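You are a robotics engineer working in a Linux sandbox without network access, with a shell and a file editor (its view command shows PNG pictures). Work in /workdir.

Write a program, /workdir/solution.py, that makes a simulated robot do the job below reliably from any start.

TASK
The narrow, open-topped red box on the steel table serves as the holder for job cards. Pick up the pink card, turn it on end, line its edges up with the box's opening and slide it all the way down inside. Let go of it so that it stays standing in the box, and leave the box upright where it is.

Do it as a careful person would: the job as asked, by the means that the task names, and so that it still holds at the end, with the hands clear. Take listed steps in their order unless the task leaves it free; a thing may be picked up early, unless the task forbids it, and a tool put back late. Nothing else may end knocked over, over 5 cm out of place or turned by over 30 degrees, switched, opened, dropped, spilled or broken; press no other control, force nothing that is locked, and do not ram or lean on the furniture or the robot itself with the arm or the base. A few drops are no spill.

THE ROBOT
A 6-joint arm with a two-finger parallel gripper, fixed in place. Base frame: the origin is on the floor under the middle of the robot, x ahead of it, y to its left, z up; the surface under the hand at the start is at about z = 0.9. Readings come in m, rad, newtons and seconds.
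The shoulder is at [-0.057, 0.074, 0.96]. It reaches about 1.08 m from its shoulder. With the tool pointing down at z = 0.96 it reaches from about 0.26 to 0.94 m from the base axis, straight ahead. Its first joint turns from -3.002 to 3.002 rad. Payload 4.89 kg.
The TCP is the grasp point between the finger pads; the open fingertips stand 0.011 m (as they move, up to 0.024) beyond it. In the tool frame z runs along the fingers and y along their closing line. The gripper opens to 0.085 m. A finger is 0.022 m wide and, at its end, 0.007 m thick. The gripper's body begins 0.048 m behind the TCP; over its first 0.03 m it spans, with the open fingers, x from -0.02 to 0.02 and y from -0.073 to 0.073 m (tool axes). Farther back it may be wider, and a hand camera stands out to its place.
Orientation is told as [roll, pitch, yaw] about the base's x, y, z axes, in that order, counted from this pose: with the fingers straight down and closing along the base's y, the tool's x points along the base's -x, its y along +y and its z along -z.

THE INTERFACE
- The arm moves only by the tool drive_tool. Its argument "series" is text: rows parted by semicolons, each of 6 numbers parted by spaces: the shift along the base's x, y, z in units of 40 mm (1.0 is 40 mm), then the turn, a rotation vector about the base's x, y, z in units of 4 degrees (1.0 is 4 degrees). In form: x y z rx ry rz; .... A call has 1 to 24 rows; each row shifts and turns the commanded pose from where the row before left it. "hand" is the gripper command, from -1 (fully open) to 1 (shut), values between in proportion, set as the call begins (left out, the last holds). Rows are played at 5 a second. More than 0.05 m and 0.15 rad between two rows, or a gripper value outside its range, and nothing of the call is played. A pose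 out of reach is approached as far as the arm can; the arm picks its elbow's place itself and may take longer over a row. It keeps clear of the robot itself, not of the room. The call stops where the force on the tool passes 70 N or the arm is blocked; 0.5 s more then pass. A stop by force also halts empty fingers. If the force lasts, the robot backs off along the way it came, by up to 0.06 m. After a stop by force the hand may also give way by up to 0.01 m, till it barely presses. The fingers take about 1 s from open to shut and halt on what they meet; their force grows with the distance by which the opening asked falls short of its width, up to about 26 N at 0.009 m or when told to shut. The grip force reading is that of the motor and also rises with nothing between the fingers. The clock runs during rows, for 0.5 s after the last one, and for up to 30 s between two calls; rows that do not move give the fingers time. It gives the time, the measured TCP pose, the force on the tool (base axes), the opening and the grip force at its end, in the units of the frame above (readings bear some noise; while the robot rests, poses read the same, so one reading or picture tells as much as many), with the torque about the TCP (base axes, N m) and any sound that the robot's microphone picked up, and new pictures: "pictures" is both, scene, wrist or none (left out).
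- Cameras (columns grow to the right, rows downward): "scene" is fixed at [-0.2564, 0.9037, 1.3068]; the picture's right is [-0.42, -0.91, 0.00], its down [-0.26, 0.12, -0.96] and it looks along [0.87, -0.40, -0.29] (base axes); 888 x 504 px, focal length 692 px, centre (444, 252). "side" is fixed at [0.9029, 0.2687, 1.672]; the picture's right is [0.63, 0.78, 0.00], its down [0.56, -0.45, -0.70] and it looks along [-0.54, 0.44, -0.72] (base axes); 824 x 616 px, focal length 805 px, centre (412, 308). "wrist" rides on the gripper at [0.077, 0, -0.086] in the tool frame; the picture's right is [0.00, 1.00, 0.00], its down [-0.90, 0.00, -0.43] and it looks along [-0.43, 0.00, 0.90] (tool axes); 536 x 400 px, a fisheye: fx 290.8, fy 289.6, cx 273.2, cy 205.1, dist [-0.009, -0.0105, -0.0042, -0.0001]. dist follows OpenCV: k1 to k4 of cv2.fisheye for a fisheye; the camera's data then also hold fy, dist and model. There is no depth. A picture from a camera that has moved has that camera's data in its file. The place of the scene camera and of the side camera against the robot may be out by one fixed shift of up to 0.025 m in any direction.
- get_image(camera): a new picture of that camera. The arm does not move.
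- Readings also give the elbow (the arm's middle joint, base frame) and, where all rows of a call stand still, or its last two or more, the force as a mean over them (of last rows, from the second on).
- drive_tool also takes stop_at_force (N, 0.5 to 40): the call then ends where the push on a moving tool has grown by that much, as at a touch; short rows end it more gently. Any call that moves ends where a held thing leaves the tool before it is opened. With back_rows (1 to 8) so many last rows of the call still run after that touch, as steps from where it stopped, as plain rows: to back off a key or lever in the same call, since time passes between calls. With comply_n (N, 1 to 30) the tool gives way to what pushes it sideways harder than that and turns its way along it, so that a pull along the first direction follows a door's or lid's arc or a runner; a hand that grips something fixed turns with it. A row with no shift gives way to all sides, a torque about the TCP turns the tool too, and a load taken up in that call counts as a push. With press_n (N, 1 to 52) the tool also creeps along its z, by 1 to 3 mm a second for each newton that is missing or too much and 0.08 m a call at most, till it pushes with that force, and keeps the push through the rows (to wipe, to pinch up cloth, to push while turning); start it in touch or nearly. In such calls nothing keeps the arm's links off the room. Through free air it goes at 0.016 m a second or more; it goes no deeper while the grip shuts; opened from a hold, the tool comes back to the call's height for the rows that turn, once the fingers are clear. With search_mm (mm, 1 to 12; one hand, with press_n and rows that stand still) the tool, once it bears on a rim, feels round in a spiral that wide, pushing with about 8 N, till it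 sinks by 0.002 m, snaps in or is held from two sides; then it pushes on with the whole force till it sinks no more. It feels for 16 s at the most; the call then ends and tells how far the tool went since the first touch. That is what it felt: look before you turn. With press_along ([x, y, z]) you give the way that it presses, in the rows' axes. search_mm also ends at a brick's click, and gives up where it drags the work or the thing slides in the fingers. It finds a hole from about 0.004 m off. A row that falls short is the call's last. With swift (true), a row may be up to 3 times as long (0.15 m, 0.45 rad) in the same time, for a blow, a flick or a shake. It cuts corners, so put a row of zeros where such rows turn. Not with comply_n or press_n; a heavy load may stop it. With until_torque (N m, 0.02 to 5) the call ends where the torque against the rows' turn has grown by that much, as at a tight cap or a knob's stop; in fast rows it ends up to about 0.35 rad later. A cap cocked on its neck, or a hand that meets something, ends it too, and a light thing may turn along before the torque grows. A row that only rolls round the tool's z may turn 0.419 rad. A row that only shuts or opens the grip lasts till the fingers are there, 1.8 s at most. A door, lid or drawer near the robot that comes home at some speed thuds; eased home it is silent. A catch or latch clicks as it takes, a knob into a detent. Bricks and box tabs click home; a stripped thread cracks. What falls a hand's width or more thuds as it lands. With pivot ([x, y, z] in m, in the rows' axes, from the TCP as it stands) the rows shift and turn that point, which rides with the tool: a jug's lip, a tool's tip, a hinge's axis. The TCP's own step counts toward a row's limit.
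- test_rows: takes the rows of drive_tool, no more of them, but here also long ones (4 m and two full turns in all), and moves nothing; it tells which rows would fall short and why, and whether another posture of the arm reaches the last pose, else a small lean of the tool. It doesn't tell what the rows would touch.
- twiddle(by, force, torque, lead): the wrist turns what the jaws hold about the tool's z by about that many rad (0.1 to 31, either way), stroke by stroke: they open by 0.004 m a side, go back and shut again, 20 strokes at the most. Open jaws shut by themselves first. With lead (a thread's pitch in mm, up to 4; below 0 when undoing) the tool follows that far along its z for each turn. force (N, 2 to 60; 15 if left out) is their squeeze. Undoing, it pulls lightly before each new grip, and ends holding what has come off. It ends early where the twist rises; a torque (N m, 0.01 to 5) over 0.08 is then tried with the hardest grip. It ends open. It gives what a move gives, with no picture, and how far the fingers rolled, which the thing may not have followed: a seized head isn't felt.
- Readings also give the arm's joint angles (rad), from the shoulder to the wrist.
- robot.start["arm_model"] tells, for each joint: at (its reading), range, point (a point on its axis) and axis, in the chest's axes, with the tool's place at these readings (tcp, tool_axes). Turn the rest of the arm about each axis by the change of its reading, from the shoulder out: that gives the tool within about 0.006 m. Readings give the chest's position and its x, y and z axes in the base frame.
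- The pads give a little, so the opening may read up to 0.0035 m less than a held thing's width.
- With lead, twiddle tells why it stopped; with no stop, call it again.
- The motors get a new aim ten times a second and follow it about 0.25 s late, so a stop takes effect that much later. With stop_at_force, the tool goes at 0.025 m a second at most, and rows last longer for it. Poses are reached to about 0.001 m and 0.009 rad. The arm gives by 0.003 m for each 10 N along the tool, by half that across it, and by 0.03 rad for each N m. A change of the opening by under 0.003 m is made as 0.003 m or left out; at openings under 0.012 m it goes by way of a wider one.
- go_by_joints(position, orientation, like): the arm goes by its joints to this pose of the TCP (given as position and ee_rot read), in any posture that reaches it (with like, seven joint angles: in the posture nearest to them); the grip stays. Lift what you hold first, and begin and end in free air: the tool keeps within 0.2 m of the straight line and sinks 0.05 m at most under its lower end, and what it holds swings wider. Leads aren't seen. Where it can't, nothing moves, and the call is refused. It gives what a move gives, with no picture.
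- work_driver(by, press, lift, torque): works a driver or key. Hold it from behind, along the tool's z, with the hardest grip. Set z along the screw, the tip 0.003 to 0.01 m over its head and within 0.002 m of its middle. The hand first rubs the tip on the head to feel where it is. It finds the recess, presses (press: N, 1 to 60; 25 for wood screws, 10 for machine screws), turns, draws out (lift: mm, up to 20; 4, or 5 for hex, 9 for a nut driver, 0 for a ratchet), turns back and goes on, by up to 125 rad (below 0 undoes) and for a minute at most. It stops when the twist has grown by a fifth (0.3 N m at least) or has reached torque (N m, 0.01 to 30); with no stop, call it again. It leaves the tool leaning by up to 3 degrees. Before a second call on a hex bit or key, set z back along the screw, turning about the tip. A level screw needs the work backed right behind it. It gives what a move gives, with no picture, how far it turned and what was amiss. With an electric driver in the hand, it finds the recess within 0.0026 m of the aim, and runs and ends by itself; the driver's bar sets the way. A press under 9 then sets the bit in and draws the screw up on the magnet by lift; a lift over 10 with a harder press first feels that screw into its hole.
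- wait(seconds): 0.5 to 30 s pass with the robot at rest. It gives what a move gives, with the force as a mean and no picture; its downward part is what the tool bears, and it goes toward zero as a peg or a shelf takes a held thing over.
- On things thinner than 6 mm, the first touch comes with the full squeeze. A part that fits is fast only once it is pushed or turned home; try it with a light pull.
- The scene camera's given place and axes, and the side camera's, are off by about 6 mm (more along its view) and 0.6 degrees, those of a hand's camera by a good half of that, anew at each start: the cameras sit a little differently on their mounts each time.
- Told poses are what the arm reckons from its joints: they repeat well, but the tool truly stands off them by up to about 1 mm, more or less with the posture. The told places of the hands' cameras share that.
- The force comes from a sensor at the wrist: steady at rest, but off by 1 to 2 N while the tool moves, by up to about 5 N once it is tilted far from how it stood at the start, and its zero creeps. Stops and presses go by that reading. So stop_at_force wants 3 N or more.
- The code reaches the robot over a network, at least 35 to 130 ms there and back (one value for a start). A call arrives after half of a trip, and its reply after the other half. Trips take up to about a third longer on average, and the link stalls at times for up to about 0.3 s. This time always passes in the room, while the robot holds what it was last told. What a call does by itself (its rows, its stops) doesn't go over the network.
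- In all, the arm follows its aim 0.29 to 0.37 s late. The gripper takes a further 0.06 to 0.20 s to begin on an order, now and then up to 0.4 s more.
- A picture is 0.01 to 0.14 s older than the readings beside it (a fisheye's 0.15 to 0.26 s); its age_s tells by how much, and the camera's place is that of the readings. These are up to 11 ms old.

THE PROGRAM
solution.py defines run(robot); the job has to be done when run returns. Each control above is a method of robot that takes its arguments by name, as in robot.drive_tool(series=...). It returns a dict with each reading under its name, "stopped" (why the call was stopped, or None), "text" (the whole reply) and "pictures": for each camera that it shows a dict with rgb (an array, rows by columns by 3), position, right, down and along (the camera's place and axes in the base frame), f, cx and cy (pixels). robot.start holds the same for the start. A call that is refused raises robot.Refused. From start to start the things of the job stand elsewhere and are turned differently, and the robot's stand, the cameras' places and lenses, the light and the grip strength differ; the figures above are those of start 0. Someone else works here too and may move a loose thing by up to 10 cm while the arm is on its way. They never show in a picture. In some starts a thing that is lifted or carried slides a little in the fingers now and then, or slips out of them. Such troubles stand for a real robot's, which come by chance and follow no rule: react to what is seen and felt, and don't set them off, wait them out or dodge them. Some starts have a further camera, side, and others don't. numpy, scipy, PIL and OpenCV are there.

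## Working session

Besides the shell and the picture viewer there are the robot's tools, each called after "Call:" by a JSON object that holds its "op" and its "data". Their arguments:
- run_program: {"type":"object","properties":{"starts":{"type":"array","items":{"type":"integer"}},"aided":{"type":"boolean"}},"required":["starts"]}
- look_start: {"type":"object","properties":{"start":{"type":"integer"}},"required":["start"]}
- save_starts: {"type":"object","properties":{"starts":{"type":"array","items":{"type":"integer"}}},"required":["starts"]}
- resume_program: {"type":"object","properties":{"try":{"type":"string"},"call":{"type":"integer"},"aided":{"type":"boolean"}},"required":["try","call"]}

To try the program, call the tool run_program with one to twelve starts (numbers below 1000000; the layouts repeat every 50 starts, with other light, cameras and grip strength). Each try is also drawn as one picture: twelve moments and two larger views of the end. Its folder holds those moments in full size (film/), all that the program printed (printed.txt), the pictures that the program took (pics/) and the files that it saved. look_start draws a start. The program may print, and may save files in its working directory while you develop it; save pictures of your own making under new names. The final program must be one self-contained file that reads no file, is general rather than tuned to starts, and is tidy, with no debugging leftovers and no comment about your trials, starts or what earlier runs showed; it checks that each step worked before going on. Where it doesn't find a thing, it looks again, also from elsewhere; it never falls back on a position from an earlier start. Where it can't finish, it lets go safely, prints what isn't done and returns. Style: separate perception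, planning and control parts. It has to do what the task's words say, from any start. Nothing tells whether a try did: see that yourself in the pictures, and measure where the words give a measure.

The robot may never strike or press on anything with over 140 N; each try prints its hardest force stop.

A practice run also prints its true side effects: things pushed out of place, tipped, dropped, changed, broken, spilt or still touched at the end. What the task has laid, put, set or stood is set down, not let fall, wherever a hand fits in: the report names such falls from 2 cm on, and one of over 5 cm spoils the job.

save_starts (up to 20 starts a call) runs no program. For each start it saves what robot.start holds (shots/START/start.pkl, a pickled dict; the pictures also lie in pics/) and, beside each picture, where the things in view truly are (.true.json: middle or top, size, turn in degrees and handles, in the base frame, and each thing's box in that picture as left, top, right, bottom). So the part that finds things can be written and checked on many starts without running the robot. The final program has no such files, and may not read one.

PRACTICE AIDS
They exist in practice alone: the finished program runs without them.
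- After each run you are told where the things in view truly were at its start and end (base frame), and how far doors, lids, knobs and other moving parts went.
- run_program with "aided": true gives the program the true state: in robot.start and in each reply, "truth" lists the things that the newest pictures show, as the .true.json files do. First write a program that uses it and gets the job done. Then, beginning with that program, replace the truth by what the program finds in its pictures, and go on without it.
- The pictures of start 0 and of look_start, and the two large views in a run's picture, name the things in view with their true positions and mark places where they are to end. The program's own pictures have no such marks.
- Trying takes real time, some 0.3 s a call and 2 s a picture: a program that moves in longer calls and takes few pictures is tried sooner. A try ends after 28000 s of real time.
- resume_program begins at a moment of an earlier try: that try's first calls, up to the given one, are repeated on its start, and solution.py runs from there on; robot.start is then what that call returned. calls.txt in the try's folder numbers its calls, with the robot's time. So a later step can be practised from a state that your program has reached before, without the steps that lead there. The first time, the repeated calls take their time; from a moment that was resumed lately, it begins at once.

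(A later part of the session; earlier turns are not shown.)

```bash
cd /workdir; cat src/d_control.py; cat dev/t_c2.py; cat dev/t_carry.py; cat dev/hooks.py
```

```text
# ======================================================================================
# Control
# ======================================================================================

ATTEMPTS = 8
PRESS_FORCE = 15.0
TOUCH_FORCE = 4.0
STILL = np.zeros(6)


class Setback(Exception):
    """A step didn't work."""


class Mover:
    """Plays paths on the robot and keeps its latest readings."""

    def __init__(self, robot):
        self.robot = robot
        self.arm = Arm(robot.start)
        self.opening = FULL_OPENING
        self._note(robot.start)

    def _note(self, reply):
        axes = Rotation.from_euler("xyz", reply["ee_rot"]).as_matrix() @ TOOL_DOWN
        self.tool = Pose(np.array(reply["position"]), axes)
        self.joints = np.array(reply["joint angles"])[self.arm.moving]
        self.force = np.array(reply["ft_force"])
        self.width = reply["gripper_width"]
        return reply["stopped"]

    def _rows(self, poses, shift, angle):
        """Rows from where the tool stands through the poses, none longer than the given steps."""
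        dense = sweep([self.tool, *poses], shift / 4, angle / 4)
        rows, last = [], dense[0]
        for pose, following in zip(dense[1:], [*dense[2:], None]):
            if (following is None or np.linalg.norm(following.p - last.p) > shift
                    or np.linalg.norm(last.turn_to(following)) > angle):
                rows.append(np.append((pose.p - last.p) / 0.04, last.turn_to(pose) / np.radians(4)))
                last = pose
        return rows

    @staticmethod
    def _series(rows):
        return ";".join(" ".join(f"{value:.5f}" for value in row) for row in rows)

    def _play(self, rows, **options):
        """Play the rows; returns why the robot stopped early, or None."""
        for first in range(0, len(rows), 24):
            reply = self.robot.drive_tool(series=self._series(rows[first:first + 24]), **options)
            if self._note(reply):
                return reply["stopped"]
        return None

    def can_follow(self, poses):
        """Whether the robot itself finds the poses in reach."""
        rows = self._rows(poses, 0.04, 0.13)
        if len(rows) > 24:
            rows = self._rows(poses, 0.04 * len(rows) / 17, 0.13 * len(rows) / 17)[:24]
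        return not self.robot.test_rows(series=self._series(rows)).get("would fall short")

    def move(self, *poses, shift=0.03, angle=0.1):
        """Go through the poses in free air."""
        stopped = self._play(self._rows(poses, shift, angle) + [STILL])
        if stopped:
            raise Setback(f"a move was stopped ({stopped})")
        if (np.linalg.norm(poses[-1].p - self.tool.p) > 0.012
                or np.linalg.norm(self.tool.turn_to(poses[-1])) > 0.06):
            raise Setback("the arm fell short of a pose")

    def feel(self, *poses, shift=0.003):
        """Go slowly through the poses; True if something was touched on the way."""
        return bool(self._play(self._rows(poses, shift, 0.02), stop_at_force=TOUCH_FORCE))

    def press(self, *poses):
        """Push down, while going through the poses if there are any; False if stopped early."""
        rows = self._rows(poses, 0.008, 0.05) + [STILL] if poses else [STILL] * 6
        return not self._play(rows, press_n=PRESS_FORCE, press_along=[0, 0, -1])

    def lift_off(self):
        """End a press gently. The robot takes the card for a held thing and stops as it stays."""
        self._play(self._rows([self.tool.shifted(0.015 * UP)], 0.003, 0.1))
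        self.move(self.tool.shifted(0.05 * UP))

    def set_opening(self, opening):
        self.opening = opening
        self._play([STILL] * 6, hand=1 - 2 * opening / FULL_OPENING)

    def rest(self):
        self._note(self.robot.wait(seconds=0.5))


class Eyes:
    """The cameras, with what has been learnt of how they sit."""

    def __init__(self, robot, mover):
        self.robot, self.mover = robot, mover
        pictures = robot.start["pictures"]
        self.shifts = {name: np.zeros(3) for name in pictures if name != "wrist"}
        self.wrist_error = np.zeros(3)
        self.mount = mover.tool.inverse() @ View(pictures["wrist"]).pose

    def _picture(self, name):
        return self.robot.get_image(camera=name)["pictures"][name]

    def wrist(self):
        self.mover.rest()
        shift = self.mover.tool.R @ self.mount.R @ self.wrist_error
        return View(self._picture("wrist"), shift, self.mover.tool, self.mover.width)

    def fixed(self):
        return [View(self._picture(name), shift) for name, shift in self.shifts.items()]


class Job:
    """The steps of the job. Each checks its outcome and raises Setback if it didn't work."""

    def __init__(self, robot):
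        self.mover = Mover(robot)
        self.eyes = Eyes(robot, self.mover)
        self.card = self.box = self.edge = self.table = None
        self.edge_measured = False
        self.grip = None        # the held card in the tool frame
        self.pick = None        # where and how it is, or was, taken
        self.way_out = []       # poses that lead from a tight place to free air

    @property
    def space(self):
        return Space(self.mover.arm, self.mover.opening, self.edge, self.box, self.card, self.grip)

    # ---- getting about ----

    def travel(self, goals):
        """Go to the first of the joint goals that a clear route leads to."""
        for goal in goals[:5]:
            route = plan_route(self.space, self.mover.joints, goal)
            poses = [] if route is None else [self.mover.arm.pose(joints) for joints in route]
            if poses and self.mover.can_follow(poses):
                speed = 1.0 if self.grip is None else 0.7
                return self.mover.move(*poses, shift=0.04 * speed, angle=0.13 * speed)
        raise Setback("no clear route was found")

    def travel_to(self, pose):
        goal = self.mover.arm.solve(pose)
        self.travel([] if goal is None else [goal])

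    def look(self, target, distance, lines, next_stop=None, **options):
        stops = [self.mover.joints] if next_stop is None else [self.mover.joints, next_stop, next_stop]
        self.travel(plan_look(self.space, self.eyes.mount, lines, target, distance, stops, **options))
        return self.eyes.wrist()

    def look_down(self, place, facing=None):
        return self.look(np.array([*place[:2], TABLE_Z]), 0.28, sight_lines(0.0, 0.25), facing=facing)

    def second_view(self, first, shift):
        """Step aside for a second view, and enter the pair in the table's map."""
        for step in (shift, shift * [1, -1, 1], 0.6 * shift):
            pose = self.mover.tool.shifted(step)
            if self.space.follow([pose], 0.02) is not None and self.mover.can_follow([pose]):
                self.mover.move(pose)
                views = [first, self.eyes.wrist()]
                self.table.add(views, self.card)
                return views
        raise Setback("there is no room for a second view")

    def leave(self):
        way_out, self.way_out = self.way_out, []
        if way_out:
            self.mover.move(*way_out, shift=0.012)

    # ---- finding things ----

    def spot_things(self):
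        """Rough places of the card and the box, looking from elsewhere while one is missing."""
        card = None
        for bearing in (None, 0.7, 0.0, 1.2, -0.6):
            if bearing is None:
                views = [self.eyes.wrist()]
            else:
                place = turn(UP, bearing) @ [0.62, 0.0, 0.0] + TABLE_Z * UP
                views = [self.look(place, 0.45, sight_lines(0.3, 0.5), lift=0.15)]
            views += self.eyes.fixed()[::-1]
            boxes = [box for view in views for box in spot_boxes(view)]
            if boxes and self.box is None:
                self.box = max(boxes, key=lambda box: box[1])[0]
            cards = (find_card(view, card_plane([0.5, 0.25]), 0.85) for view in views)
            card = card or next(filter(None, cards), None)
            if card and self.box:
                self.card = lying(card.pose)
                return
        raise Setback(f"the {'box' if card else 'card'} wasn't found")

    def measure_card(self, view, radius=0.16):
        found = find_card(view, card_plane(self.card.p), radius)
        if not found:
            raise Setback("the card isn't where it was")
        self.card = lying(found.pose)
        return found.pose

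    def survey(self):
        """Measure the card from two sides, which also sets the wrist camera right, then map the
        table from there to its edge."""
        outward, sideways = np.array([-1.0, 0.0, 0.0]), np.array([0.0, 1.0, 0.0])
        self.table = TableMap(self.card.p)
        view = self.look_down(self.card.p + 0.03 * outward + 0.03 * sideways, -outward)
        self.measure_card(view)
        _, view = self.second_view(view, 0.045 * outward - 0.06 * sideways)
        sightings = [(view, self.measure_card(view))]
        view = self.look_down(self.card.p - 0.07 * outward - 0.03 * sideways, outward)
        sightings.append((view, self.measure_card(view)))
        error = wrist_camera_error(sightings)
        if np.linalg.norm(error) > 0.015:
            raise Setback("the card was moved")
        self.eyes.wrist_error += error
        view = self.eyes.wrist()
        self.measure_card(view)
        for zigzag in (1, -1) * 4:
            _, view = self.second_view(view, 0.07 * outward + 0.055 * zigzag * sideways)
            edge = self.table.rough_edge()
            if edge and edge.to_local(view.pose.p)[0] < 0.13:
                self.edge, self.edge_measured = edge, False
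                return
        raise Setback("the table's edge wasn't found")

    def edge_known_at(self, place):
        return self.edge_measured and abs(self.edge.to_local(place)[1]) < 0.2

    def measure_edge(self, near):
        along = self.edge.to_local(near)[1]
        for aside in (0.03, 0.12, -0.08):
            view = self.look_down(self.edge.to_base([0.11, along + aside, 0.0]), -self.edge.R[:, 0])
            views = self.second_view(view, self.edge.R @ [-0.055, -0.05, 0.0])
            self.edge = self.table.rough_edge() or self.edge
            edge = fit_edge(views, self.edge, self.card)
            if edge:
                self.edge, self.edge_measured = edge, True
                return
        self.edge = None
        raise Setback("the table's edge couldn't be measured")

    def measure_box(self, next_stop=None):
        lines = sight_lines(0.6, 0.8)
        for _ in range(3):
            view = self.look(self.box.p + 0.05 * UP, 0.31, lines, next_stop, lift=0.33)
            box = find_box(view, self.box.p, 0.135)
            if box:
                self.box = box
                return
            tried = unit(self.box.p - view.pose.p)
            lines = [line for line in lines if line @ tried < 0.85]
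        self.box = None
        raise Setback("the box isn't where it was")

    # ---- sliding the card over the edge ----

    def look_at_card(self):
        place = self.card.p + 0.04 * self.edge.R[:, 0]
        self.measure_card(self.look_down(place, -self.edge.R[:, 0]))
        self.card = self.card.nearest_twin(self.edge)

    def card_is_at(self, expected):
        """Measure the card under the fingers; False if it isn't close to the expected pose."""
        found = fit_card(self.eyes.wrist(), expected.shifted(CARD_HALF[2] * UP))
        self.card = lying(found.pose) if found else expected
        return bool(found) and apart(self.card, expected) < 0.012

    def slide(self, plan):
        """Drag the card with the fingertips, leg by leg, for as long as it is seen to follow."""
        mover = self.mover
        mover.set_opening(SLIDE_OPENING)
        self.travel_to((plan.cards[0] @ plan.hold).shifted(HOVER * UP))
        if not self.card_is_at(plan.cards[0]):
            return
        tool = self.card @ plan.hold
        self.way_out = [tool.shifted(HOVER * UP)]
        mover.move(tool.shifted(0.03 * UP))
        if not mover.feel(tool.shifted(-0.008 * UP)) or mover.tool.p[2] > tool.p[2] + 0.007:
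            raise Setback("the card doesn't lie flat on the table")
        self.way_out = []
        follows = mover.press() and self.card_is_at(self.card)
        for goal in plan.cards[1:]:
            if follows and apart(self.card, goal) > 0.005:
                hold = self.card.inverse() @ mover.tool
                follows = mover.press(*[pose @ hold for pose in sweep([self.card, goal])])
                follows &= self.card_is_at(mover.tool @ hold.inverse())
        mover.lift_off()

    def ready_to_take(self):
        return (self.edge.to_local(self.card.p)[0] < MIDDLE_INSIDE + 0.005 and grasp_joints(
            self.space, self.card, self.pick.side, grip_for(self.pick.slant)) is not None)

    def bring_to_edge(self):
        for _ in range(8):
            self.pick, slide = plan_approach(self.space, self.table, self.card)
            if slide is None:
                raise Setback("no way to the table's edge was found")
            if self.pick and not self.edge_known_at(self.pick.card.p):
                self.measure_edge(self.pick.card.p)
                continue
            self.slide(slide)
            self.look_at_card()
            if self.pick and self.ready_to_take():
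                return
        raise Setback("the card didn't come to lie over the edge")

    # ---- taking it and standing it in the box ----

    def take(self):
        mover, grip = self.mover, grip_for(self.pick.slant)
        tool = gripped_pose(self.card, self.pick.side, grip)
        before, above, lifted = edge_waypoints(self.edge, tool)
        mover.set_opening(APPROACH_OPENING)
        self.travel_to(above)
        mover.move(before, shift=0.015)
        self.way_out = [before, above]
        if mover.feel(tool):
            raise Setback("the fingers met something at the table's edge")
        mover.set_opening(0.0)
        if not 0.0007 < mover.width < 0.006:
            raise Setback("the fingers didn't close on the card")
        self.card, self.grip, self.way_out = None, grip, []
        mover.move(lifted, shift=0.02)

    def choose_insertion(self):
        plans = plan_insertions(self.space, self.box, self.grip)
        if not plans:
            raise Setback("the box is out of reach with this grip")
        return min(plans, key=lambda plan: insertion_cost(plan, self.mover.joints))

    def insert(self):
        mover = self.mover
        plan = self.choose_insertion()
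        back = unit(plan.poses[0].R[:, 2] * [1, 1, 0])
        self.travel_to(plan.poses[0].shifted(-0.07 * back))
        self.eyes.wrist()
        self.mover.move(plan.poses[0])
        self.eyes.wrist()
        touched = mover.feel(*plan.poses[1:], plan.poses[-1].shifted(-0.012 * UP), shift=0.004)
        self.eyes.wrist()
        short = mover.tool.p[2] - plan.poses[-1].p[2]
        if not touched or short > 0.03:
            mover.move(mover.tool.shifted((plan.poses[0].p[2] - mover.tool.p[2]) * UP), shift=0.012)
            raise Setback("the card didn't reach the box's floor")
        mover.set_opening(RELEASE_OPENING)
        self.grip, self.way_out = None, [pose.shifted(short * UP) for pose in plan.retreat]
        self.leave()
        self.eyes.wrist()
        return plan.card

    def card_stands(self, expected):
        """Look from beside the box whether the card stands in it."""
        self.card = expected
        across = self.box.R[:, 1] * np.sign(self.box.R[:, 1] @ (expected.p - self.box.p))
        lines = sorted(sight_lines(0.5, 0.7), key=lambda line: -(unit(line * [1, 1, 0]) @ across))
        view = self.look(self.box.p + 0.08 * UP, 0.32, lines, lift=0.2)
        box = find_box(view, self.box.p, 0.03, support=0.5)
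        return box is not None and find_standing_card(view, box) is not None

    def attempt(self):
        self.spot_things()
        if self.edge is None:
            self.survey()
        else:
            self.look_at_card()
        self.measure_box()
        self.bring_to_edge()
        self.take()
        if not self.card_stands(self.insert()):
            raise Setback("the card isn't seen standing in the box")

    def recover(self):
        if self.grip is not None and self.mover.width > 0.0007:
            raise Setback("the card is still held")
        self.grip = self.card = None
        self.mover.set_opening(APPROACH_OPENING if self.way_out else SLIDE_OPENING)
        self.leave()


def run(robot):
    job = Job(robot)
    for _ in range(ATTEMPTS):
        try:
            job.attempt()
            print("The card stands in the box.")
            return
        except Setback as setback:
            print(f"Setback: {setback}.")
            if "standing" in str(setback): return
            job.recover()
import sys; sys.path.insert(0,'/workdir/dev')
from t_carry import *
np.set_printoptions(precision=2,suppress=True,linewidth=200)
for s in eval(sys.argv[1]):
    m,mount,card,box,edge=layout(s); arm=m.arm; sp=Space(arm,0.048,edge,box,card)
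    p,sl=plan_approach(sp,Bare(),card)
    g=grip_for(p.slant); sp=Space(arm,0.0,edge,box,None,g); q=grasp_joints(sp,p.card,p.side,g)[-1]
    ins=min(plan_insertions(sp,box,g),key=lambda i:insertion_cost(i,q))
    P=ins.poses[0]; P=P.shifted(-0.07*unit(P.R[:,2]*[1,1,0])); goal=arm.solve(P)
    t0=time.process_time(); r=plan_route(sp,q,goal) if goal is not None else None
    print(s,'q',q,'goal',goal,goal is not None and sp.clearance(goal),'|',desc(sp,r) if r is not None else 'NONE','%.1fs'%(time.process_time()-t0))
import sys,time,pickle,os; sys.path.insert(0,'/workdir/dev')
from lg import *
DEP=[.2,.054,.181,.051,.245,.247,.33,.348,.053,.099,.255,.103,.178,.181,.071,.046,.123,.167,.124,.265,.288,.152,.227,.2,.03,.105,.145,.24,.085,.205]
class Bare:
    def clutter_at(s,p): return np.zeros(p.shape[:-1])
def layout(s):
    d=start(s); T=truth(s); c=T['job card']; b=T.get('tea box')
    card=Pose.flat(*c['centre'][:2],np.radians(c['yaw']),0.901)
    if b: box=Pose.flat(*b.get('top',b.get('centre'))[:2],np.radians(b['yaw']),0.9)
    else: box=max((x for k in ('scene','side') for x in spot_boxes(View(d['pictures'][k]))),key=lambda x:x[1])[0]
    yaw=np.radians(-42.3 if s==23 else 2.7); edge=Pose.flat(*(card.p-DEP[s]*turn(UP,yaw)[:,0])[:2],yaw,0.9)
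    m=Mover(type('R',(),{'start':d})); mount=m.tool.inverse()@View(d['pictures']['wrist']).pose
    return m,mount,card,box,edge
def desc(sp,route):
    P=[sp.arm.pose(q) for q in route]; m=type('M',(),{'tool':P[0]}); n=len(Mover._rows(m,P[1:],0.028,0.091))
    mid=np.array([(p@sp.grip).p for p in P]); dep=sp.depth(mid)
    return 'rows %2d out %2.0f zmax %.2f dmin %.2f'%(n,n*(dep<0.08).mean(),mid[:,2].max()-0.9,dep.min())
def sim(m,mount,card,box,edge):
    arm=m.arm; sp=Space(arm,0.048,edge,box,card); t0=time.process_time()
    p,sl=plan_approach(sp,Bare(),card); t1=time.process_time()
    if p is None: return 'no pick; fetch %s %.1fs'%(sl and (sl.cards[1].p[:2],np.degrees(np.arccos(-sl.hold.R[2,2])).round()),t1-t0)
    g=grip_for(p.slant); sp=Space(arm,0.0,edge,box,None,g); q=grasp_joints(sp,p.card,p.side,g)[-1]
    ins=min(plan_insertions(sp,box,g),key=lambda i:insertion_cost(i,q)); out='c%.1f y%.2f sl%.0f sk%3.0f s%2d slide %.1f | ins c%.1f lean %.0f'%(p.cost,p.card.p[1],np.degrees(p.slant),p.side*np.degrees(wrap(p.card.yaw-edge.yaw)),p.side,sl.cost,ins.cost,np.degrees(np.arccos(-ins.card.R[2,0])))
    pass
    looks=plan_look(sp,mount,sight_lines(0.6,0.8),box.p+0.05*UP,0.31,[q,ins.joints[0],ins.joints[0]],lift=0.33)
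    if len(looks)==0: return out+' no look'
    for goals in (looks[:8],[ins.joints[0]]):
        r=next(plan_routes(sp,q,goals),None); out+=' | '+(desc(sp,r) if r is not None else 'NONE')
        if r is None: break
        q=r[-1]
    return out+' %.1f %.1fs'%(t1-t0,time.process_time()-t1)
if __name__=='__main__':
  for s in eval(sys.argv[1]): print('%2d'%s,sim(*layout(s)),flush=True)


# ---- DEV HOOKS ----
import time as _time, pickle as _pickle, traceback as _tb
np.set_printoptions(precision=4, suppress=True, linewidth=200)
_T = {}
import builtins as _b
_F = [None]
def print(*a, **k):
    if _F[0] is None: _F[0] = open('dev.txt', 'w')
    _b.print(*a, **k, file=_F[0], flush=True)
    t = str(a[0]) if a else ''
    if t[:1] not in ' <>': _b.print(*a, **k)
_LOG = []
class _Proxy:
    def __init__(s, robot):
        s._r = robot; s.start = robot.start; s.Refused = robot.Refused; s._last = {}; s._t = 0; s._n = 0; s._state = {k: robot.start[k] for k in ('position', 'ee_rot', 'gripper_width', 'joint angles', 'time_s')}
        s._truth(robot.start)
    def _truth(s, r):
        for t in r.get('truth') or []:
            if t['name'] in ('job card', 'tea box'):
                c = np.array(t.get('centre', t.get('top')))
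                key = (*np.round(c[:2 if t['name'] == 'tea box' else 3], 4), round(t['yaw'], 1), t.get('tilt') or 0)
                _T[t['name']] = t
                if s._last.get(t['name']) != key:
                    s._last[t['name']] = key
                    print('      TRUE', t['name'], c, 'yaw', t['yaw'], 'tilt', t.get('tilt'), t.get('foot_top_z'), s._inhand(r, t, c))
    def _inhand(s, r, t, c):
        j = _JOB[0]
        if j is None or j.grip is None or t['name'] != 'job card' or 'position' not in r: return ''
        P = Pose(np.array(r['position']), Rotation.from_euler('xyz', r['ee_rot']).as_matrix() @ TOOL_DOWN) @ j.grip
        return 'INHAND %s ext %.3f' % (np.round(1000 * P.to_local(c), 1), 2 * np.abs(P.R[2]) @ CARD_HALF)
    def __getattr__(s, name):
        f = getattr(s._r, name)
        def g(**kw):
            r = f(**kw); s._n += 1
            if name == 'drive_tool':
                o = {k: round(v, 2) for k, v in kw.items() if k not in ('series', 'press_along')}
                print('    #%d t%.1f rows%d' % (s._n, r['time_s'], kw['series'].count(';') + 1), o or '', r['position'], 'F', r['ft_force'], 'w', r['gripper_width'], r['gripper_force'], r['stopped'] or '', r.get('sound') or '')
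            elif name == 'test_rows' and r.get('would fall short'):
                print('    #%d test_rows:' % s._n, str(r['would fall short'])[:200])
            elif name == 'get_image':
                print('    #%d picture' % s._n, kw['camera'])
                _LOG.append(dict(n=s._n, cam=kw['camera'], state=s._state, truth=r.get('truth'), step=list(_STACK), pic=r['pictures'][kw['camera']],
                                 job={k: (None if getattr(_JOB[0], k, None) is None else tuple(getattr(_JOB[0], k))) for k in ('card', 'box', 'edge', 'grip')}, werr=np.array(_JOB[0].eyes.wrist_error)))
            if 'position' in r:
                s._state = {k: r[k] for k in ('position', 'ee_rot', 'gripper_width', 'joint angles', 'time_s')}
            s._truth(r)
            return r
        return g
_STACK = []; _JOB = [None]
def _err(P, name):
    t = _T.get(name)
    if P is None: return '-'
    if t is None: return '%s %.1f' % (P.p, np.degrees(P.yaw))
    c = np.array(t.get('centre', t.get('top')))
    return 'err %.1f %.1f mm %.1f deg' % (*(1000 * (P.p - c)[:2]), np.degrees(wrap(P.yaw - np.radians(t['yaw']), np.pi)))
def _wrap(name):
    f = getattr(Job, name)
    def g(self, *a, **k):
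        _JOB[0] = self; t0 = _time.process_time(); _STACK.append(name)
        if name not in _QUIET: print('>' * len(_STACK), name)
        try:
            return f(self, *a, **k)
        finally:
            if name not in _QUIET:
                e = self.edge
                print('<' * len(_STACK), name, 'cpu %.1f' % (_time.process_time() - t0), '| card', _err(self.card, 'job card'), '| box', _err(self.box, 'tea box'),
                      '| edge', '-' if e is None else '%.4f %.2f' % (e.p @ e.R[:, 0], np.degrees(e.yaw)),
                      '' if e is None or self.card is None else 'depth %.4f' % e.to_local(self.card.p)[0], '| werr', 1000 * self.eyes.wrist_error[:2])
            _STACK.pop()
    setattr(Job, name, g)
_QUIET = ('travel', 'travel_to', 'look', 'look_down', 'second_view', 'leave', 'measure_card', 'edge_known_at', 'ready_to_take', 'choose_insertion')
for _n, _f in list(vars(Job).items()):
    if callable(_f) and not _n.startswith('_') and not isinstance(_f, (staticmethod, property)):
        _wrap(_n)
def _show(name, fmt):
    f = globals()[name]
    def g(*a, **k):
        r = f(*a, **k)
        if r is not None:
            print('   ', name, fmt(r, a))
        return r
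    globals()[name] = g
0 and _show('plan_slide', lambda r, a: 'cost %.2f hold %.0f ' % (r.cost, np.degrees(r.hold.yaw)) + ' '.join('(%.3f %.3f %.0f)' % (*c.p[:2], np.degrees(c.yaw)) for c in r.cards))
0 and _show('plan_picks', lambda r, a: '%d ' % len(r) + ' '.join('(c%.2f y%.2f yaw%.0f sl%.0f s%d)' % (p.cost, p.card.p[1], np.degrees(p.card.yaw), np.degrees(p.slant), p.side) for p in r[:3]))
_show('plan_approach', lambda r, a: ('-' if r[0] is None else 'pick c%.2f y%.2f yaw%.0f sl%.0f s%d' % (r[0].cost, r[0].card.p[1], np.degrees(r[0].card.yaw), np.degrees(r[0].slant), r[0].side)) + (' none' if r[1] is None else ' slide cost %.2f hold %.0f ' % (r[1].cost, np.degrees(r[1].hold.yaw)) + ' '.join('(%.3f %.3f %.0f)' % (*c.p[:2], np.degrees(c.yaw)) for c in r[1].cards)))
_run = run
def run(robot):
    try:
        _run(_Proxy(robot))
    except Exception:
        print('CRASH ' + _tb.format_exc()[-500:])
    finally:
        c = _T.get('job card')
        if c: _b.print('END tilt', c.get('tilt'), c.get('foot_top_z'))
        for e in _LOG:
            ok, e['pic']['rgb'] = cv2.imencode('.png', np.ascontiguousarray(e['pic']['rgb']))
        _pickle.dump(dict(log=_LOG, start={k: v for k, v in robot.start.items()}), open('log.pkl', 'wb'))
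```

```bash
cd /workdir; cat src/a_geometry.py src/b_perception.py src/b2_perception.py; cat dev/lg.py dev/ed.py build.sh
```

```text
"""Stand the pink job card on end in the red box.

The card is too thin to be pinched off the table, so the fingertips slide it part way over the
table's edge. There it is taken by its faces, turned on end, lined up with the box's opening,
lowered until it meets the box's floor, and let go leaning lightly towards one long wall.

Parts: geometry, perception, planning, control. Units are m, rad, N and s, in the base frame.
"""
import itertools
from typing import NamedTuple

import cv2
import numpy as np
from scipy import ndimage, optimize
from scipy.spatial.transform import Rotation

# ======================================================================================
# Geometry
# ======================================================================================

UP = np.array([0.0, 0.0, 1.0])
TOOL_DOWN = np.diag([-1.0, 1.0, -1.0])
TABLE_Z = 0.9
FULL_OPENING = 0.085

CARD_HALF = np.array([0.0635, 0.038, 0.001])    # along, across, through
BOX_HALF = np.array([0.070, 0.033, 0.039])
OPENING_HALF = np.array([0.065, 0.028])         # clear space inside the box
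RIM_HALF = np.array([0.066, 0.0268])            # outer outline of its pale rim
RIM_HEIGHT = 0.079
FLOOR_HEIGHT = 0.003


def unit(vector):
    return vector / np.linalg.norm(vector, axis=-1, keepdims=True)


def turn(axis, angle):
    return Rotation.from_rotvec(np.asarray(axis, float) * angle).as_matrix()


def wrap(angle, period=2 * np.pi):
    return (angle + period / 2) % period - period / 2


def lattice(*axes):
    """All combinations of the given coordinates, one to a row."""
    return np.array(list(itertools.product(*axes)), float)


class Pose(NamedTuple):
    """A place and a matrix whose columns are the axes. A card's x runs along it, its z through
    it; a box's origin is under its middle; the table edge's x points in over the table."""
    p: np.ndarray
    R: np.ndarray

    @staticmethod
    def flat(x, y, yaw, z=0.0):
        return Pose(np.array([x, y, z], float), turn(UP, yaw))

    @property
    def yaw(self):
        return np.arctan2(self.R[1, 0], self.R[0, 0])

    def __matmul__(self, other):
        return Pose(self.p + self.R @ other.p, self.R @ other.R)

    def inverse(self):
        return Pose(-self.R.T @ self.p, self.R.T)

    def to_base(self, points):
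        return np.asarray(points) @ self.R.T + self.p

    def to_local(self, points):
        return (np.asarray(points) - self.p) @ self.R

    def shifted(self, shift):
        return Pose(self.p + shift, self.R)

    def turn_to(self, other):
        return Rotation.from_matrix(other.R @ self.R.T).as_rotvec()

    def towards(self, other, share):
        return Pose(self.p + share * (other.p - self.p), turn(self.turn_to(other), share) @ self.R)

    def nearest_twin(self, other):
        """This pose or the same turned half round its z, whichever points more like the other."""
        return self if self.R[:, 0] @ other.R[:, 0] >= 0 else self @ Pose.flat(0, 0, np.pi)


def apart(first, second):
    """About how far the points of a card-sized thing move from one pose to the other."""
    return np.linalg.norm(first.p - second.p) + 0.07 * np.linalg.norm(first.turn_to(second))


def fingertip_reach(opening):
    """How far the fingertips stand beyond the TCP."""
    return np.interp(opening, [0.0, 0.043, 0.056, FULL_OPENING], [0.024, 0.0223, 0.020, 0.011])



def card_in_box(box, heading, side, lean, shift, height):
    """The pose of the card with the middle of its lower end at a shift (along, towards 'side')
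    from the box's middle and a height over the table."""
    along = turn(UP, heading) @ box.R[:, 0]
    wall = side * box.R[:, 1]
    up = np.cos(lean) * UP + np.sin(lean) * unit(wall - (wall @ along) * along)
    foot = box.p + shift[0] * box.R[:, 0] + shift[1] * wall + height * UP
    return Pose(foot + CARD_HALF[0] * up, np.column_stack([-up, along, np.cross(along, up)]))
# ======================================================================================
# Perception
# ======================================================================================

class View:
    """One picture with its camera model. For the wrist camera the hand is masked out."""

    def __init__(self, picture, shift=0.0, tool=None, opening=0.0):
        self.rgb = np.asarray(picture["rgb"], np.float32)
        axes = np.column_stack([picture["right"], picture["down"], picture["along"]])
        self.pose = Pose(np.asarray(picture["position"], float) + shift, axes)
        self.focal = np.array([picture["f"], picture.get("fy", picture["f"])])
        self.centre = np.array([picture["cx"], picture["cy"]]) - 0.5
        self.dist = picture.get("dist")
        self.usable = np.ones(self.rgb.shape[:2], np.float32)
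        if tool is not None:
            self._mask_hand(tool, opening)

    def project(self, points):
        """Pixels of the points, and whether they lie in the lens's field."""
        local = self.pose.to_local(points)
        radius = np.hypot(local[..., 0], local[..., 1]) + 1e-9
        angle = np.arctan2(radius, local[..., 2])
        if self.dist is None:
            bent = np.tan(np.minimum(angle, 1.4))
        else:
            bent = angle * np.polyval([*self.dist[::-1], 1.0], np.minimum(angle, 1.4) ** 2)
        return self.centre + self.focal * local[..., :2] * (bent / radius)[..., None], angle < 1.0

    def ray(self, pixel):
        """Direction of a pixel; the fisheye's small distortion is left out."""
        flat = (np.asarray(pixel, float) - self.centre) / self.focal
        radius = np.linalg.norm(flat) + 1e-9
        angle = np.arctan(radius) if self.dist is None else radius
        return self.pose.R @ np.append(flat / radius * np.sin(angle), np.cos(angle))

    def sample(self, points, image=None):
        """Values of the picture (or of a map made from it) at a 2-D array of points, and where
        they are seen."""
        pixels, in_field = self.project(points)
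        pixels = pixels.astype(np.float32)
        values = cv2.remap(self.rgb if image is None else image, pixels, None, cv2.INTER_LINEAR)
        return values, in_field & (cv2.remap(self.usable, pixels, None, cv2.INTER_LINEAR) > 0.99)

    def _mask_hand(self, tool, opening):
        inner, tip = opening / 2, fingertip_reach(opening)
        finger = lattice([-0.012, 0.012], [inner, inner + 0.016], [tip - 0.04, tip])
        linkage = np.vstack([
            lattice([-0.02, 0.02], [inner - 0.003, inner + 0.031], [tip - 0.042]),
            lattice([-0.02, 0.02], [0.005, 0.06], [-0.08])])
        palm = lattice([-0.025, 0.025], [0.0, 0.04], [-0.08, -0.05])
        for part, side in itertools.product((finger, linkage, palm), (1, -1)):
            pixels, _ = self.project(tool.to_base(part * [1, side, 1]))
            cv2.fillConvexPoly(self.usable, cv2.convexHull(pixels.astype(np.int32)), 0.0)
        self.usable = cv2.erode(self.usable, np.ones((7, 7), np.uint8))


class Patch(NamedTuple):
    """A square raster on the x-y plane of a pose; columns run along x and rows along y."""
    plane: Pose
    half: float
    cell: float

    @property
    def ticks(self):
        count = int(round(self.half / self.cell))
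        return np.arange(-count, count + 1) * self.cell

    def points(self):
        x, y = np.meshgrid(self.ticks, self.ticks)
        return self.plane.to_base(np.stack([x, y, np.zeros_like(x)], -1))

    def read(self, raster, points):
        """Values of the raster at the points; zero off the patch."""
        cells = (self.plane.to_local(points) - self.ticks[0]) / self.cell
        return ndimage.map_coordinates(raster, [cells[..., 1], cells[..., 0]], order=0)


class Sighting(NamedTuple):
    pose: Pose
    support: float      # share of the visible outline that the picture bears out
    visible: float      # share of the outline in view
    scale: float        # seen size over true size


def ramp(values, low, high):
    return np.clip((values - low) / (high - low), 0.0, 1.0)


def magenta(rgb):
    """Above zero for pink, about zero for grey, white and beige."""
    logs = np.log(rgb + 8.0)
    return logs[..., 0] + logs[..., 2] - 2 * logs[..., 1]


def is_pink(rgb):
    """Pink under any usual light, or burnt out to white."""
    red, green, blue = np.moveaxis(rgb, -1, 0)
    tinted = (magenta(rgb) > 0.05) & (red > 1.02 * green) & (blue > 0.88 * green)
    return (tinted & (red < 1.7 * green)) | (rgb.min(-1) > 240)


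def paleness(rgb):
    """High for the card, low for the dark top and the red box."""
    return np.log(rgb[..., 1:].min(-1) + 20.0) + 2 * np.clip(magenta(rgb), -0.05, 0.15)


def redness(rgb):
    red, green, blue = np.moveaxis(rgb, -1, 0)
    strong = ramp((red - np.maximum(green, blue)) / (red + 15.0), 0.25, 0.5)
    not_orange = 1.0 - ramp((green - blue) / (red + 15.0), 0.16, 0.26)
    return (strong * not_orange).astype(np.float32)


def strongest_falls(profiles, offsets):
    """For each profile, the offset at which it falls fastest, and by how much it falls there."""
    fall = -ndimage.gaussian_filter1d(profiles, 1.5, axis=1, order=1, mode="nearest")
    peak = np.clip(fall.argmax(1), 1, len(offsets) - 2)
    before, at, after = (fall[np.arange(len(fall)), peak + k] for k in (-1, 0, 1))
    between = 0.5 * (after - before) / np.maximum(2 * at - before - after, 1e-6)
    step = offsets[1] - offsets[0]
    return offsets[peak] + np.clip(between, -1, 1) * step, 4 * at


def robust_solve(matrix, target, weights, tolerance):
    """Damped least squares that gives outliers little say."""
    solution = np.zeros(matrix.shape[1])
    for width in (4, 2, 1, 1, 1):
        trust = weights / (1 + ((target - matrix @ solution) / (width * tolerance)) ** 2) ** 2
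        normal = matrix.T @ (matrix * trust[:, None])
        normal += np.diag(1e-3 * np.diag(normal) + 1e-9)
        solution = np.linalg.solve(normal, matrix.T @ (trust * target))
    return solution


def fit_outline(view, pose, half, brightness, min_fall):
    """Slide, turn and scale a rectangle in its plane until it lies where brightness(colours)
    falls off outwards."""
    spots, normals = [], []
    for axis, side in itertools.product((0, 1), (1, -1)):
        normal, along = side * np.eye(3)[axis], np.eye(3)[1 - axis]
        for offset in np.arange(-half[1 - axis] + 0.006, half[1 - axis] - 0.005, 0.004):
            spots.append(normal * half[axis] + along * offset)
            normals.append(normal)
    spots, normals = np.array(spots), np.array(normals)
    matrix = np.column_stack([normals[:, :2], np.cross(spots, normals)[:, 2],
                              (spots * normals).sum(1)])
    pixel = np.linalg.norm(pose.p - view.pose.p) / view.focal[0]
    tolerance, scale = max(0.0012, 1.5 * pixel), 1.0
    for reach in (0.010, 0.007, 0.004, 0.004):
        offsets = np.linspace(-1, 1, 25) * max(reach, 5 * pixel)
        colours, seen = view.sample(pose.to_base(
            scale * spots[:, None] + offsets[:, None] * normals[:, None]))
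        seen = seen.all(1)
        places, falls = strongest_falls(brightness(colours), offsets)
        weights = seen * ramp(falls, 0.5 * min_fall, 2 * min_fall)
        step = robust_solve(matrix, places, weights, tolerance)
        pose = pose @ Pose.flat(*step[:3])
        scale = float(np.clip(scale + step[3], 0.8, 1.25))
    agree = seen & (falls > min_fall) & (np.abs(places - matrix @ step) < 1.5 * tolerance)
    return Sighting(pose, agree.sum() / max(seen.sum(), 1), seen.mean(), scale)


def fit_card(view, guess):
    """Refine a guess of the card's pose; None if what is there isn't the card."""
    face = lattice(np.linspace(-0.05, 0.05, 11), np.linspace(-0.028, 0.028, 7), [0.0])[None]
    colours, seen = view.sample(guess.to_base(face))
    if seen.mean() < 0.3:
        return None
    colour = np.median(colours[seen], 0)

    def likeness(rgb):
        unlike = np.linalg.norm(rgb - colour, axis=-1) / np.linalg.norm(colour)
        return -np.hypot(unlike, 0.5 * np.minimum(np.abs(magenta(rgb) - magenta(colour)), 0.2))

    found = fit_outline(view, guess, CARD_HALF, likeness, 0.025)
    colours, seen = view.sample(found.pose.to_base(face))
    plain = (likeness(colours)[seen] > -0.25).mean() if seen.any() else 0.0
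    good = is_pink(colour) and plain > 0.7 and found.support > 0.8 and found.visible > 0.4
    return found if good and abs(found.scale - 1) < 0.15 else None


def find_card(view, plane, radius, angles=np.arange(0, np.pi, np.pi / 24)):
    """Search the given plane around its origin for a plain, pale pink patch of the card's size."""
    patch = Patch(plane, radius + 0.09, 0.004)
    colours, seen = view.sample(patch.points(), cv2.GaussianBlur(view.rgb, (0, 0), 0.8))
    if not seen.any():
        return None
    pale = paleness(colours)
    pale = np.where(seen, pale - np.percentile(pale[seen], 40), 0.0).astype(np.float32)

    def mean_over(image, region):
        return cv2.filter2D(image, -1, (region / region.sum()).astype(np.float32))

    kernel_points = Patch(Pose.flat(0, 0, 0), 0.09, patch.cell).points()
    scores = []
    for angle in angles:
        outside = (np.abs(kernel_points @ turn(UP, angle)) - CARD_HALF)[..., :2].max(-1)
        face, ring = outside < -0.002, (outside > 0.002) & (outside < 0.014)
        mean = mean_over(pale, face)
        spread = np.sqrt(np.maximum(mean_over(pale ** 2, face) - mean ** 2, 0.0))
        scores.append(mean - mean_over(pale, ring) - 0.5 * spread)
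    best, best_angle = np.max(scores, 0), angles[np.argmax(scores, 0)]
    x, y = np.meshgrid(patch.ticks, patch.ticks)
    best *= cv2.blur((is_pink(colours) & seen).astype(np.float32), (17, 17)) ** 2
    best[np.hypot(x, y) > radius] = 0.0
    for _ in range(10):
        at = np.unravel_index(best.argmax(), best.shape)
        if best[at] < 0.03:
            break
        found = fit_card(view, plane @ Pose.flat(x[at], y[at], best_angle[at]))
        if found:
            return found
        best[np.hypot(x - x[at], y - y[at]) < 0.03] = 0.0
    return None


def card_plane(point):
    """The plane of the upper face of a card that lies on the table."""
    return Pose.flat(point[0], point[1], 0.0, TABLE_Z + 2 * CARD_HALF[2])


def lying(face):
    """The pose of a lying card's middle, from that of its upper face."""
    return face.shifted(-CARD_HALF[2] * UP)


def box_walls():
    """Points on the box's outer walls: places, normals, areas and how red the print is there."""
    places, normals, areas, reds = [], [], [], []
    heights = np.arange(0.005, RIM_HEIGHT, 0.0096)
    for axis, side, height in itertools.product((0, 1), (1, -1), heights):
        normal, along = side * np.eye(3)[axis], np.eye(3)[1 - axis]
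        taper = ramp(height, 0.045, RIM_HEIGHT) * np.array([0.001, 0.005])
        half, count = BOX_HALF[:2] - taper, (6, 12)[axis]
        upper = height > 0.045
        for share in (np.arange(count) + 0.5) / count * 2 - 1:
            places.append(normal * half[axis] + along * share * half[1 - axis] + height * UP)
            normals.append(unit(normal + UP * upper * (0.03, 0.15)[axis]))
            areas.append(0.0096 * 2 * half[1 - axis] / count)
            reds.append(1.0 if upper else (0.25, 0.65)[axis])
    return np.array(places), np.array(normals), np.array(areas), np.array(reds)


BOX_WALLS = box_walls()


def box_scores(view, red, guesses):
    """For rows of (x, y, yaw): how much red the box would explain, and how much it should."""
    places, normals, areas, reds = BOX_WALLS
    turns = Rotation.from_rotvec(np.outer(guesses[:, 2], UP)).as_matrix()
    origins = np.column_stack([guesses[:, :2], np.full(len(guesses), TABLE_Z)])
    points = np.einsum("gij,kj->gki", turns, places) + origins[:, None]
    to_camera = view.pose.p - points
    facing = (np.einsum("gij,kj->gki", turns, normals) * unit(to_camera)).sum(-1)
    values, seen = view.sample(points, red)
    weights = seen * areas * np.maximum(facing, 0) / (to_camera ** 2).sum(-1)
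    return (weights * reds * (2 * values - reds)).sum(1), (weights * reds ** 2).sum(1)


def match_box(view, near, radius):
    """The box pose around a point that best explains the red in the picture, and how well."""
    red = cv2.GaussianBlur(redness(view.rgb), (0, 0), 1.0)
    span = np.arange(-radius, radius + 1e-6, 0.015)
    guesses = lattice(span + near[0], span + near[1], np.arange(0, np.pi, np.pi / 12))
    leaders = guesses[np.argsort(-box_scores(view, red, guesses)[0])[:5]]
    for step in (0.006, 0.003, 0.003, 0.0015, 0.0015):
        moves = lattice(*[[-1, 0, 1]] * 3) * [step, step, 16 * step]
        guesses = leaders[:, None] + moves
        scores, expected = box_scores(view, red, guesses.reshape(-1, 3))
        leaders = guesses[np.arange(len(leaders)), scores.reshape(len(leaders), -1).argmax(1)]
    best = scores.argmax()
    quality = scores[best] / (expected[best] + 1e-4)
    return Pose.flat(*guesses.reshape(-1, 3)[best], TABLE_Z), quality


def spot_boxes(view, reach=1.25):
    """Rough poses of red things on the table that look like the box, with a quality each."""
    blobs = cv2.morphologyEx((redness(view.rgb) * view.usable > 0.5).astype(np.uint8),
                             cv2.MORPH_CLOSE, np.ones((7, 7), np.uint8))
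    _, _, stats, middles = cv2.connectedComponentsWithStats(blobs)
    found = []
    for (_, _, width, height, area), middle in zip(stats[1:], middles[1:]):
        ray = view.ray(middle)
        distance = (TABLE_Z + 0.05 - view.pose.p[2]) / min(ray[2], -1e-3)
        place, pixel = view.pose.p + distance * ray, distance / view.focal[0]
        sized = area * pixel ** 2 > 0.0007 and 0.05 < max(width, height) * pixel < 0.24
        if sized and np.hypot(*place[:2]) < reach:
            found.append(match_box(view, place, 0.075))
    return [(pose, quality) for pose, quality in found if quality > 0.55]


def find_box(view, near, radius, support=0.8):
    """The box's pose from a close view: its red walls give a guess, its pale rim the fit."""
    guess, quality = match_box(view, near, radius)
    rim = fit_outline(view, guess.shifted(RIM_HEIGHT * UP), RIM_HALF,
                      lambda rgb: np.log(rgb[..., 1] + 10.0), 0.08)
    good = quality > 0.3 and rim.support > support and rim.visible > 0.6 and abs(rim.scale - 1) < 0.08
    return rim.pose.shifted(-RIM_HEIGHT * UP) if good else None


def find_standing_card(view, box):
    """The pose of a card that stands on the box's floor and leans on a long wall, or None."""
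    spots = lattice(np.arange(-0.072, -0.025, 0.004), np.arange(-0.048, 0.0481, 0.004), [0.0])
    outside = (np.abs(spots) - CARD_HALF)[:, :2].max(1)
    cards = [card_in_box(box, skew, side, np.arctan2(OPENING_HALF[1] - aside - 0.002, RIM_HEIGHT),
                         (shift, aside), FLOOR_HEIGHT)
             for skew, side, shift, aside in lattice([-0.15, 0.0, 0.15], [1, -1],
                                                     np.arange(-0.028, 0.029, 0.004),
                                                     np.arange(-0.027, 0.026, 0.004))]
    colours, seen = view.sample(np.array([card.to_base(spots) for card in cards]))
    face, ring = paleness(colours[:, outside < -0.001]), paleness(colours[:, outside > 0.003])
    scores = (face.mean(1) - face.std(1) - ring.mean(1)) * (seen.mean(1) > 0.8)
    best = scores.argmax()
    pink = is_pink(colours[best, outside < -0.001]).mean()
    return cards[best] if scores[best] > 0.2 and pink > 0.75 else None
def off_card(card, points):
    """How far the points lie outside the lying card's outline."""
    return (np.abs(card.to_local(points)) - CARD_HALF)[..., :2].max(-1)


class TableMap:
    """What pairs of wrist views, taken a short way apart, show of the table. Only the marks on its
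    top lie at the same place in both; the floor and raised things shift."""

    def __init__(self, middle):
        self.patch = Patch(Pose.flat(*middle[:2], 0.0, TABLE_Z), 0.6, 0.002)
        self.points = self.patch.points()
        self.matches, self.pale, self.count = np.zeros((3, *self.points.shape[:2]), np.float32)
        self.clutter = np.zeros_like(self.count)

    def add(self, views, card):
        colours, seen = zip(*(view.sample(self.points) for view in views))
        near = np.linalg.norm(self.points - views[1].pose.p, axis=-1) < 0.46
        seen = (seen[0] & seen[1] & near & (off_card(card, self.points) > 0.006)).astype(np.float32)

        def blur(values, width):
            spread = width / self.patch.cell
            return (cv2.GaussianBlur(values * seen, (0, 0), spread)
                    / (cv2.GaussianBlur(seen, (0, 0), spread) + 1e-6))

        greys = [np.log(rgb.mean(-1) + 10.0) for rgb in colours]
        a, b = (np.tanh((blur(grey, 0.0012) - blur(grey, 0.005)) / 0.04) for grey in greys)
        match = 2 * blur(a * b, 0.005) / (blur(a * a + b * b, 0.005) + 0.15)
        self.matches += seen * match
        self.pale += seen * (greys[1] - blur(greys[1], 0.04) > 0.3)
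        self.count += seen
        self._find_clutter()

    def _find_clutter(self):
        """Mark wide patches that don't look like bare table, and faintly what wasn't seen."""
        disc = cv2.getStructuringElement(cv2.MORPH_ELLIPSE, (13, 13))
        usual = np.percentile(self.matches[self.count > 0] / self.count[self.count > 0], 75)
        matches, count = (cv2.GaussianBlur(values, (0, 0), 3) for values in (self.matches, self.count))
        odd = (matches < 0.7 * usual * count) | (self.pale > 0.5 * self.count)
        odd = cv2.morphologyEx(odd.astype(np.float32), cv2.MORPH_OPEN, disc)
        self.clutter = np.maximum(cv2.dilate(odd, disc), 0.1 * (self.count == 0))

    def clutter_at(self, points):
        return self.patch.read(self.clutter, points)

    def rough_edge(self):
        """The line that parts the table from the floor on the robot's side, or None."""
        seen = self.count[::3, ::3] > 0
        points = self.points[::3, ::3][seen]
        flat = ramp(self.matches[::3, ::3][seen] / self.count[::3, ::3][seen], 0.2, 0.6)
        step, band, best = 0.005, 8, (0.5, None)
        for yaw in np.radians(np.arange(-75, 75.1, 1.0)):
            normal = turn(UP, yaw)[:, 0]
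            bins = np.clip(points @ normal / step, 0, 299).astype(int)
            area, table = (np.append(0, np.bincount(bins, weights, 300).cumsum())
                           for weights in (None, flat))
            at = np.arange(2 * band, 300 - band)
            inner, outer = ((table[end] - table[end - band]) / (area[end] - area[end - band] + 40)
                            for end in (at + band, at))
            score = (inner - outer) * (area[at] > 500) * (table[at] < 0.35 * area[at])
            if score.max() > best[0]:
                best = score.max(), Pose.flat(*(normal * step * at[score.argmax()])[:2], yaw, TABLE_Z)
        return best[1]


def fit_edge(views, guess, card):
    """The line near the guess where both views show a step in colour, or None."""
    edge = guess @ Pose.flat(0.01, guess.to_local(views[1].pose.p)[1], 0.0)
    along, offsets = np.arange(-0.24, 0.24, 0.002), np.arange(-0.055, 0.0551, 0.0005)
    points = edge.to_base(lattice(offsets, along, [0.0])).reshape(len(offsets), -1, 3)
    steps = []
    for view in views:
        colours, seen = view.sample(points)
        slope = ndimage.gaussian_filter(np.log(colours + 10.0), (2.5, 2, 0), order=(1, 0, 0))
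        slope = np.hypot(slope.mean(-1), 2 * (slope[..., 0] - slope[..., 2]))
        seen = ndimage.minimum_filter(seen & (off_card(card, points) > 0.004), (13, 7))
        steps.append(seen * slope / (slope + 0.04))
    step = np.minimum(*steps)
    lines = lattice(np.arange(-0.03, 0.0301, 0.0005), np.arange(-0.1, 0.1001, 0.002))
    rows = np.rint((lines[:, :1] - lines[:, 1:] * along - offsets[0]) / 0.0005).astype(int)
    strengths = step[rows, np.arange(len(along))].sum(1)
    best = strengths.argmax()
    if strengths[best] < max(35.0, 2.0 * np.median(strengths)):
        return None
    return edge @ Pose.flat(lines[best, 0], 0.0, lines[best, 1])


def wrist_camera_error(sightings):
    """The wrist camera's sideways error on its mount, from (view, card pose) pairs that show the
    resting card with the camera rolled differently."""
    rows, targets = [np.hstack([0.1 * np.eye(2), np.zeros((2, 2))])], [np.zeros(2)]
    for view, card in sightings:
        ray = card.p - view.pose.p
        onto_table = np.eye(3) - np.outer(ray, UP) / ray[2]
        rows.append(np.hstack([-(onto_table @ view.pose.R)[:2, :2], np.eye(2)]))
        targets.append(card.p[:2])
    error = np.linalg.lstsq(np.vstack(rows), np.concatenate(targets), rcond=None)[0][:2]
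    return np.append(error, 0.0)


def fixed_camera_shift(sightings):
    """The shift of a fixed camera, from pairs (direction in which it sees a thing, line from its
    told place to where the thing truly is)."""
    normal, target = 0.06 * np.eye(3), np.zeros(3)
    for seen, true in sightings:
        across = np.eye(3) - np.outer(unit(seen), unit(seen))
        normal += across
        target += across @ true
    return np.linalg.solve(normal, target)
import sys,glob,pickle; sys.path.insert(0,'/workdir/dev')
from u import *
from lib import *
def tool_of(st): return Pose(np.array(st['position']),Rotation.from_euler('xyz',st['ee_rot']).as_matrix()@TOOL_DOWN)
def starts(run): return sorted(int(d.split('start')[-1]) for d in glob.glob('/workdir/runs/%03d_*'%int(run)))
def log(run,s='*'):
    d=glob.glob('/workdir/runs/%03d_start%s'%(int(run),s))[0]
    L=pickle.load(open((glob.glob(d+'/log.pkl')+glob.glob(d+'/*/log.pkl'))[0],'rb'))
    for e in L['log']:
        e['pic']['rgb']=cv2.imdecode(e['pic']['rgb'],1); e['tool']=tool_of(e['state'])
        e['job']={k:(None if v is None else Pose(*v)) for k,v in e['job'].items()}
        if e['cam']=='wrist':
            R=View(e['pic']).pose.R; e['view']=View(e['pic'],R@e['werr'],e['tool'],e['state']['gripper_width'])
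        else: e['view']=View(e['pic'])
        e['T']={}
        for t in e['truth'] or []: e['T'][t['name']]=t
    return L['log'],L['start']
def tpose(t,z): return Pose.flat(*t.get('centre',t.get('top'))[:2],np.radians(t['yaw']),z)
def draw(im,view,pts,col=(0,255,0),sc=1):
    px,ok=view.project(np.asarray(pts))
    for p,o in zip(px.reshape(-1,2),ok.reshape(-1)):
        if o and abs(p).max()<5000: cv2.circle(im,(int(round(p[0]*sc*16)),int(round(p[1]*sc*16))),12,col,-1,cv2.LINE_AA,4)
def rect(P,half,n=12):
    c=np.array([[-1,-1,0],[1,-1,0],[1,1,0],[-1,1,0],[-1,-1,0]])*[half[0],half[1],0]
    return P.to_base(np.vstack([np.linspace(a,b,n) for a,b in zip(c,c[1:])]))
def sub(p,old,new,count=1):
    s=open(p).read(); assert old in s,(p,old[:60]); open(p,'w').write(s.replace(old,new,count))
def between(p,a,b,new):
    s=open(p).read(); i=s.index(a); j=s.index(b,i) if b else len(s); open(p,'w').write(s[:i]+new+s[j:])
A,B,B2,C,D=['/workdir/src/'+f for f in ('a_geometry.py','b_perception.py','b2_perception.py','c_planning.py','d_control.py')]
H='/workdir/dev/hooks.py'
#!/bin/bash
cd /workdir
python3 - "$1" <<'P'
import sys
parts=[open('src/'+f).read().strip('\n') for f in ('a_geometry.py','b_perception.py','b2_perception.py','c_planning.py','d_control.py')]
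s='\n\n\n'.join(parts)+'\n'
open('dev/lib.py','w').write(s)
open('solution.py','w').write(s+(open('dev/hooks.py').read() if sys.argv[1]!='final' else ''))
P
python3 -c "import ast;ast.parse(open('/workdir/solution.py').read())"
```

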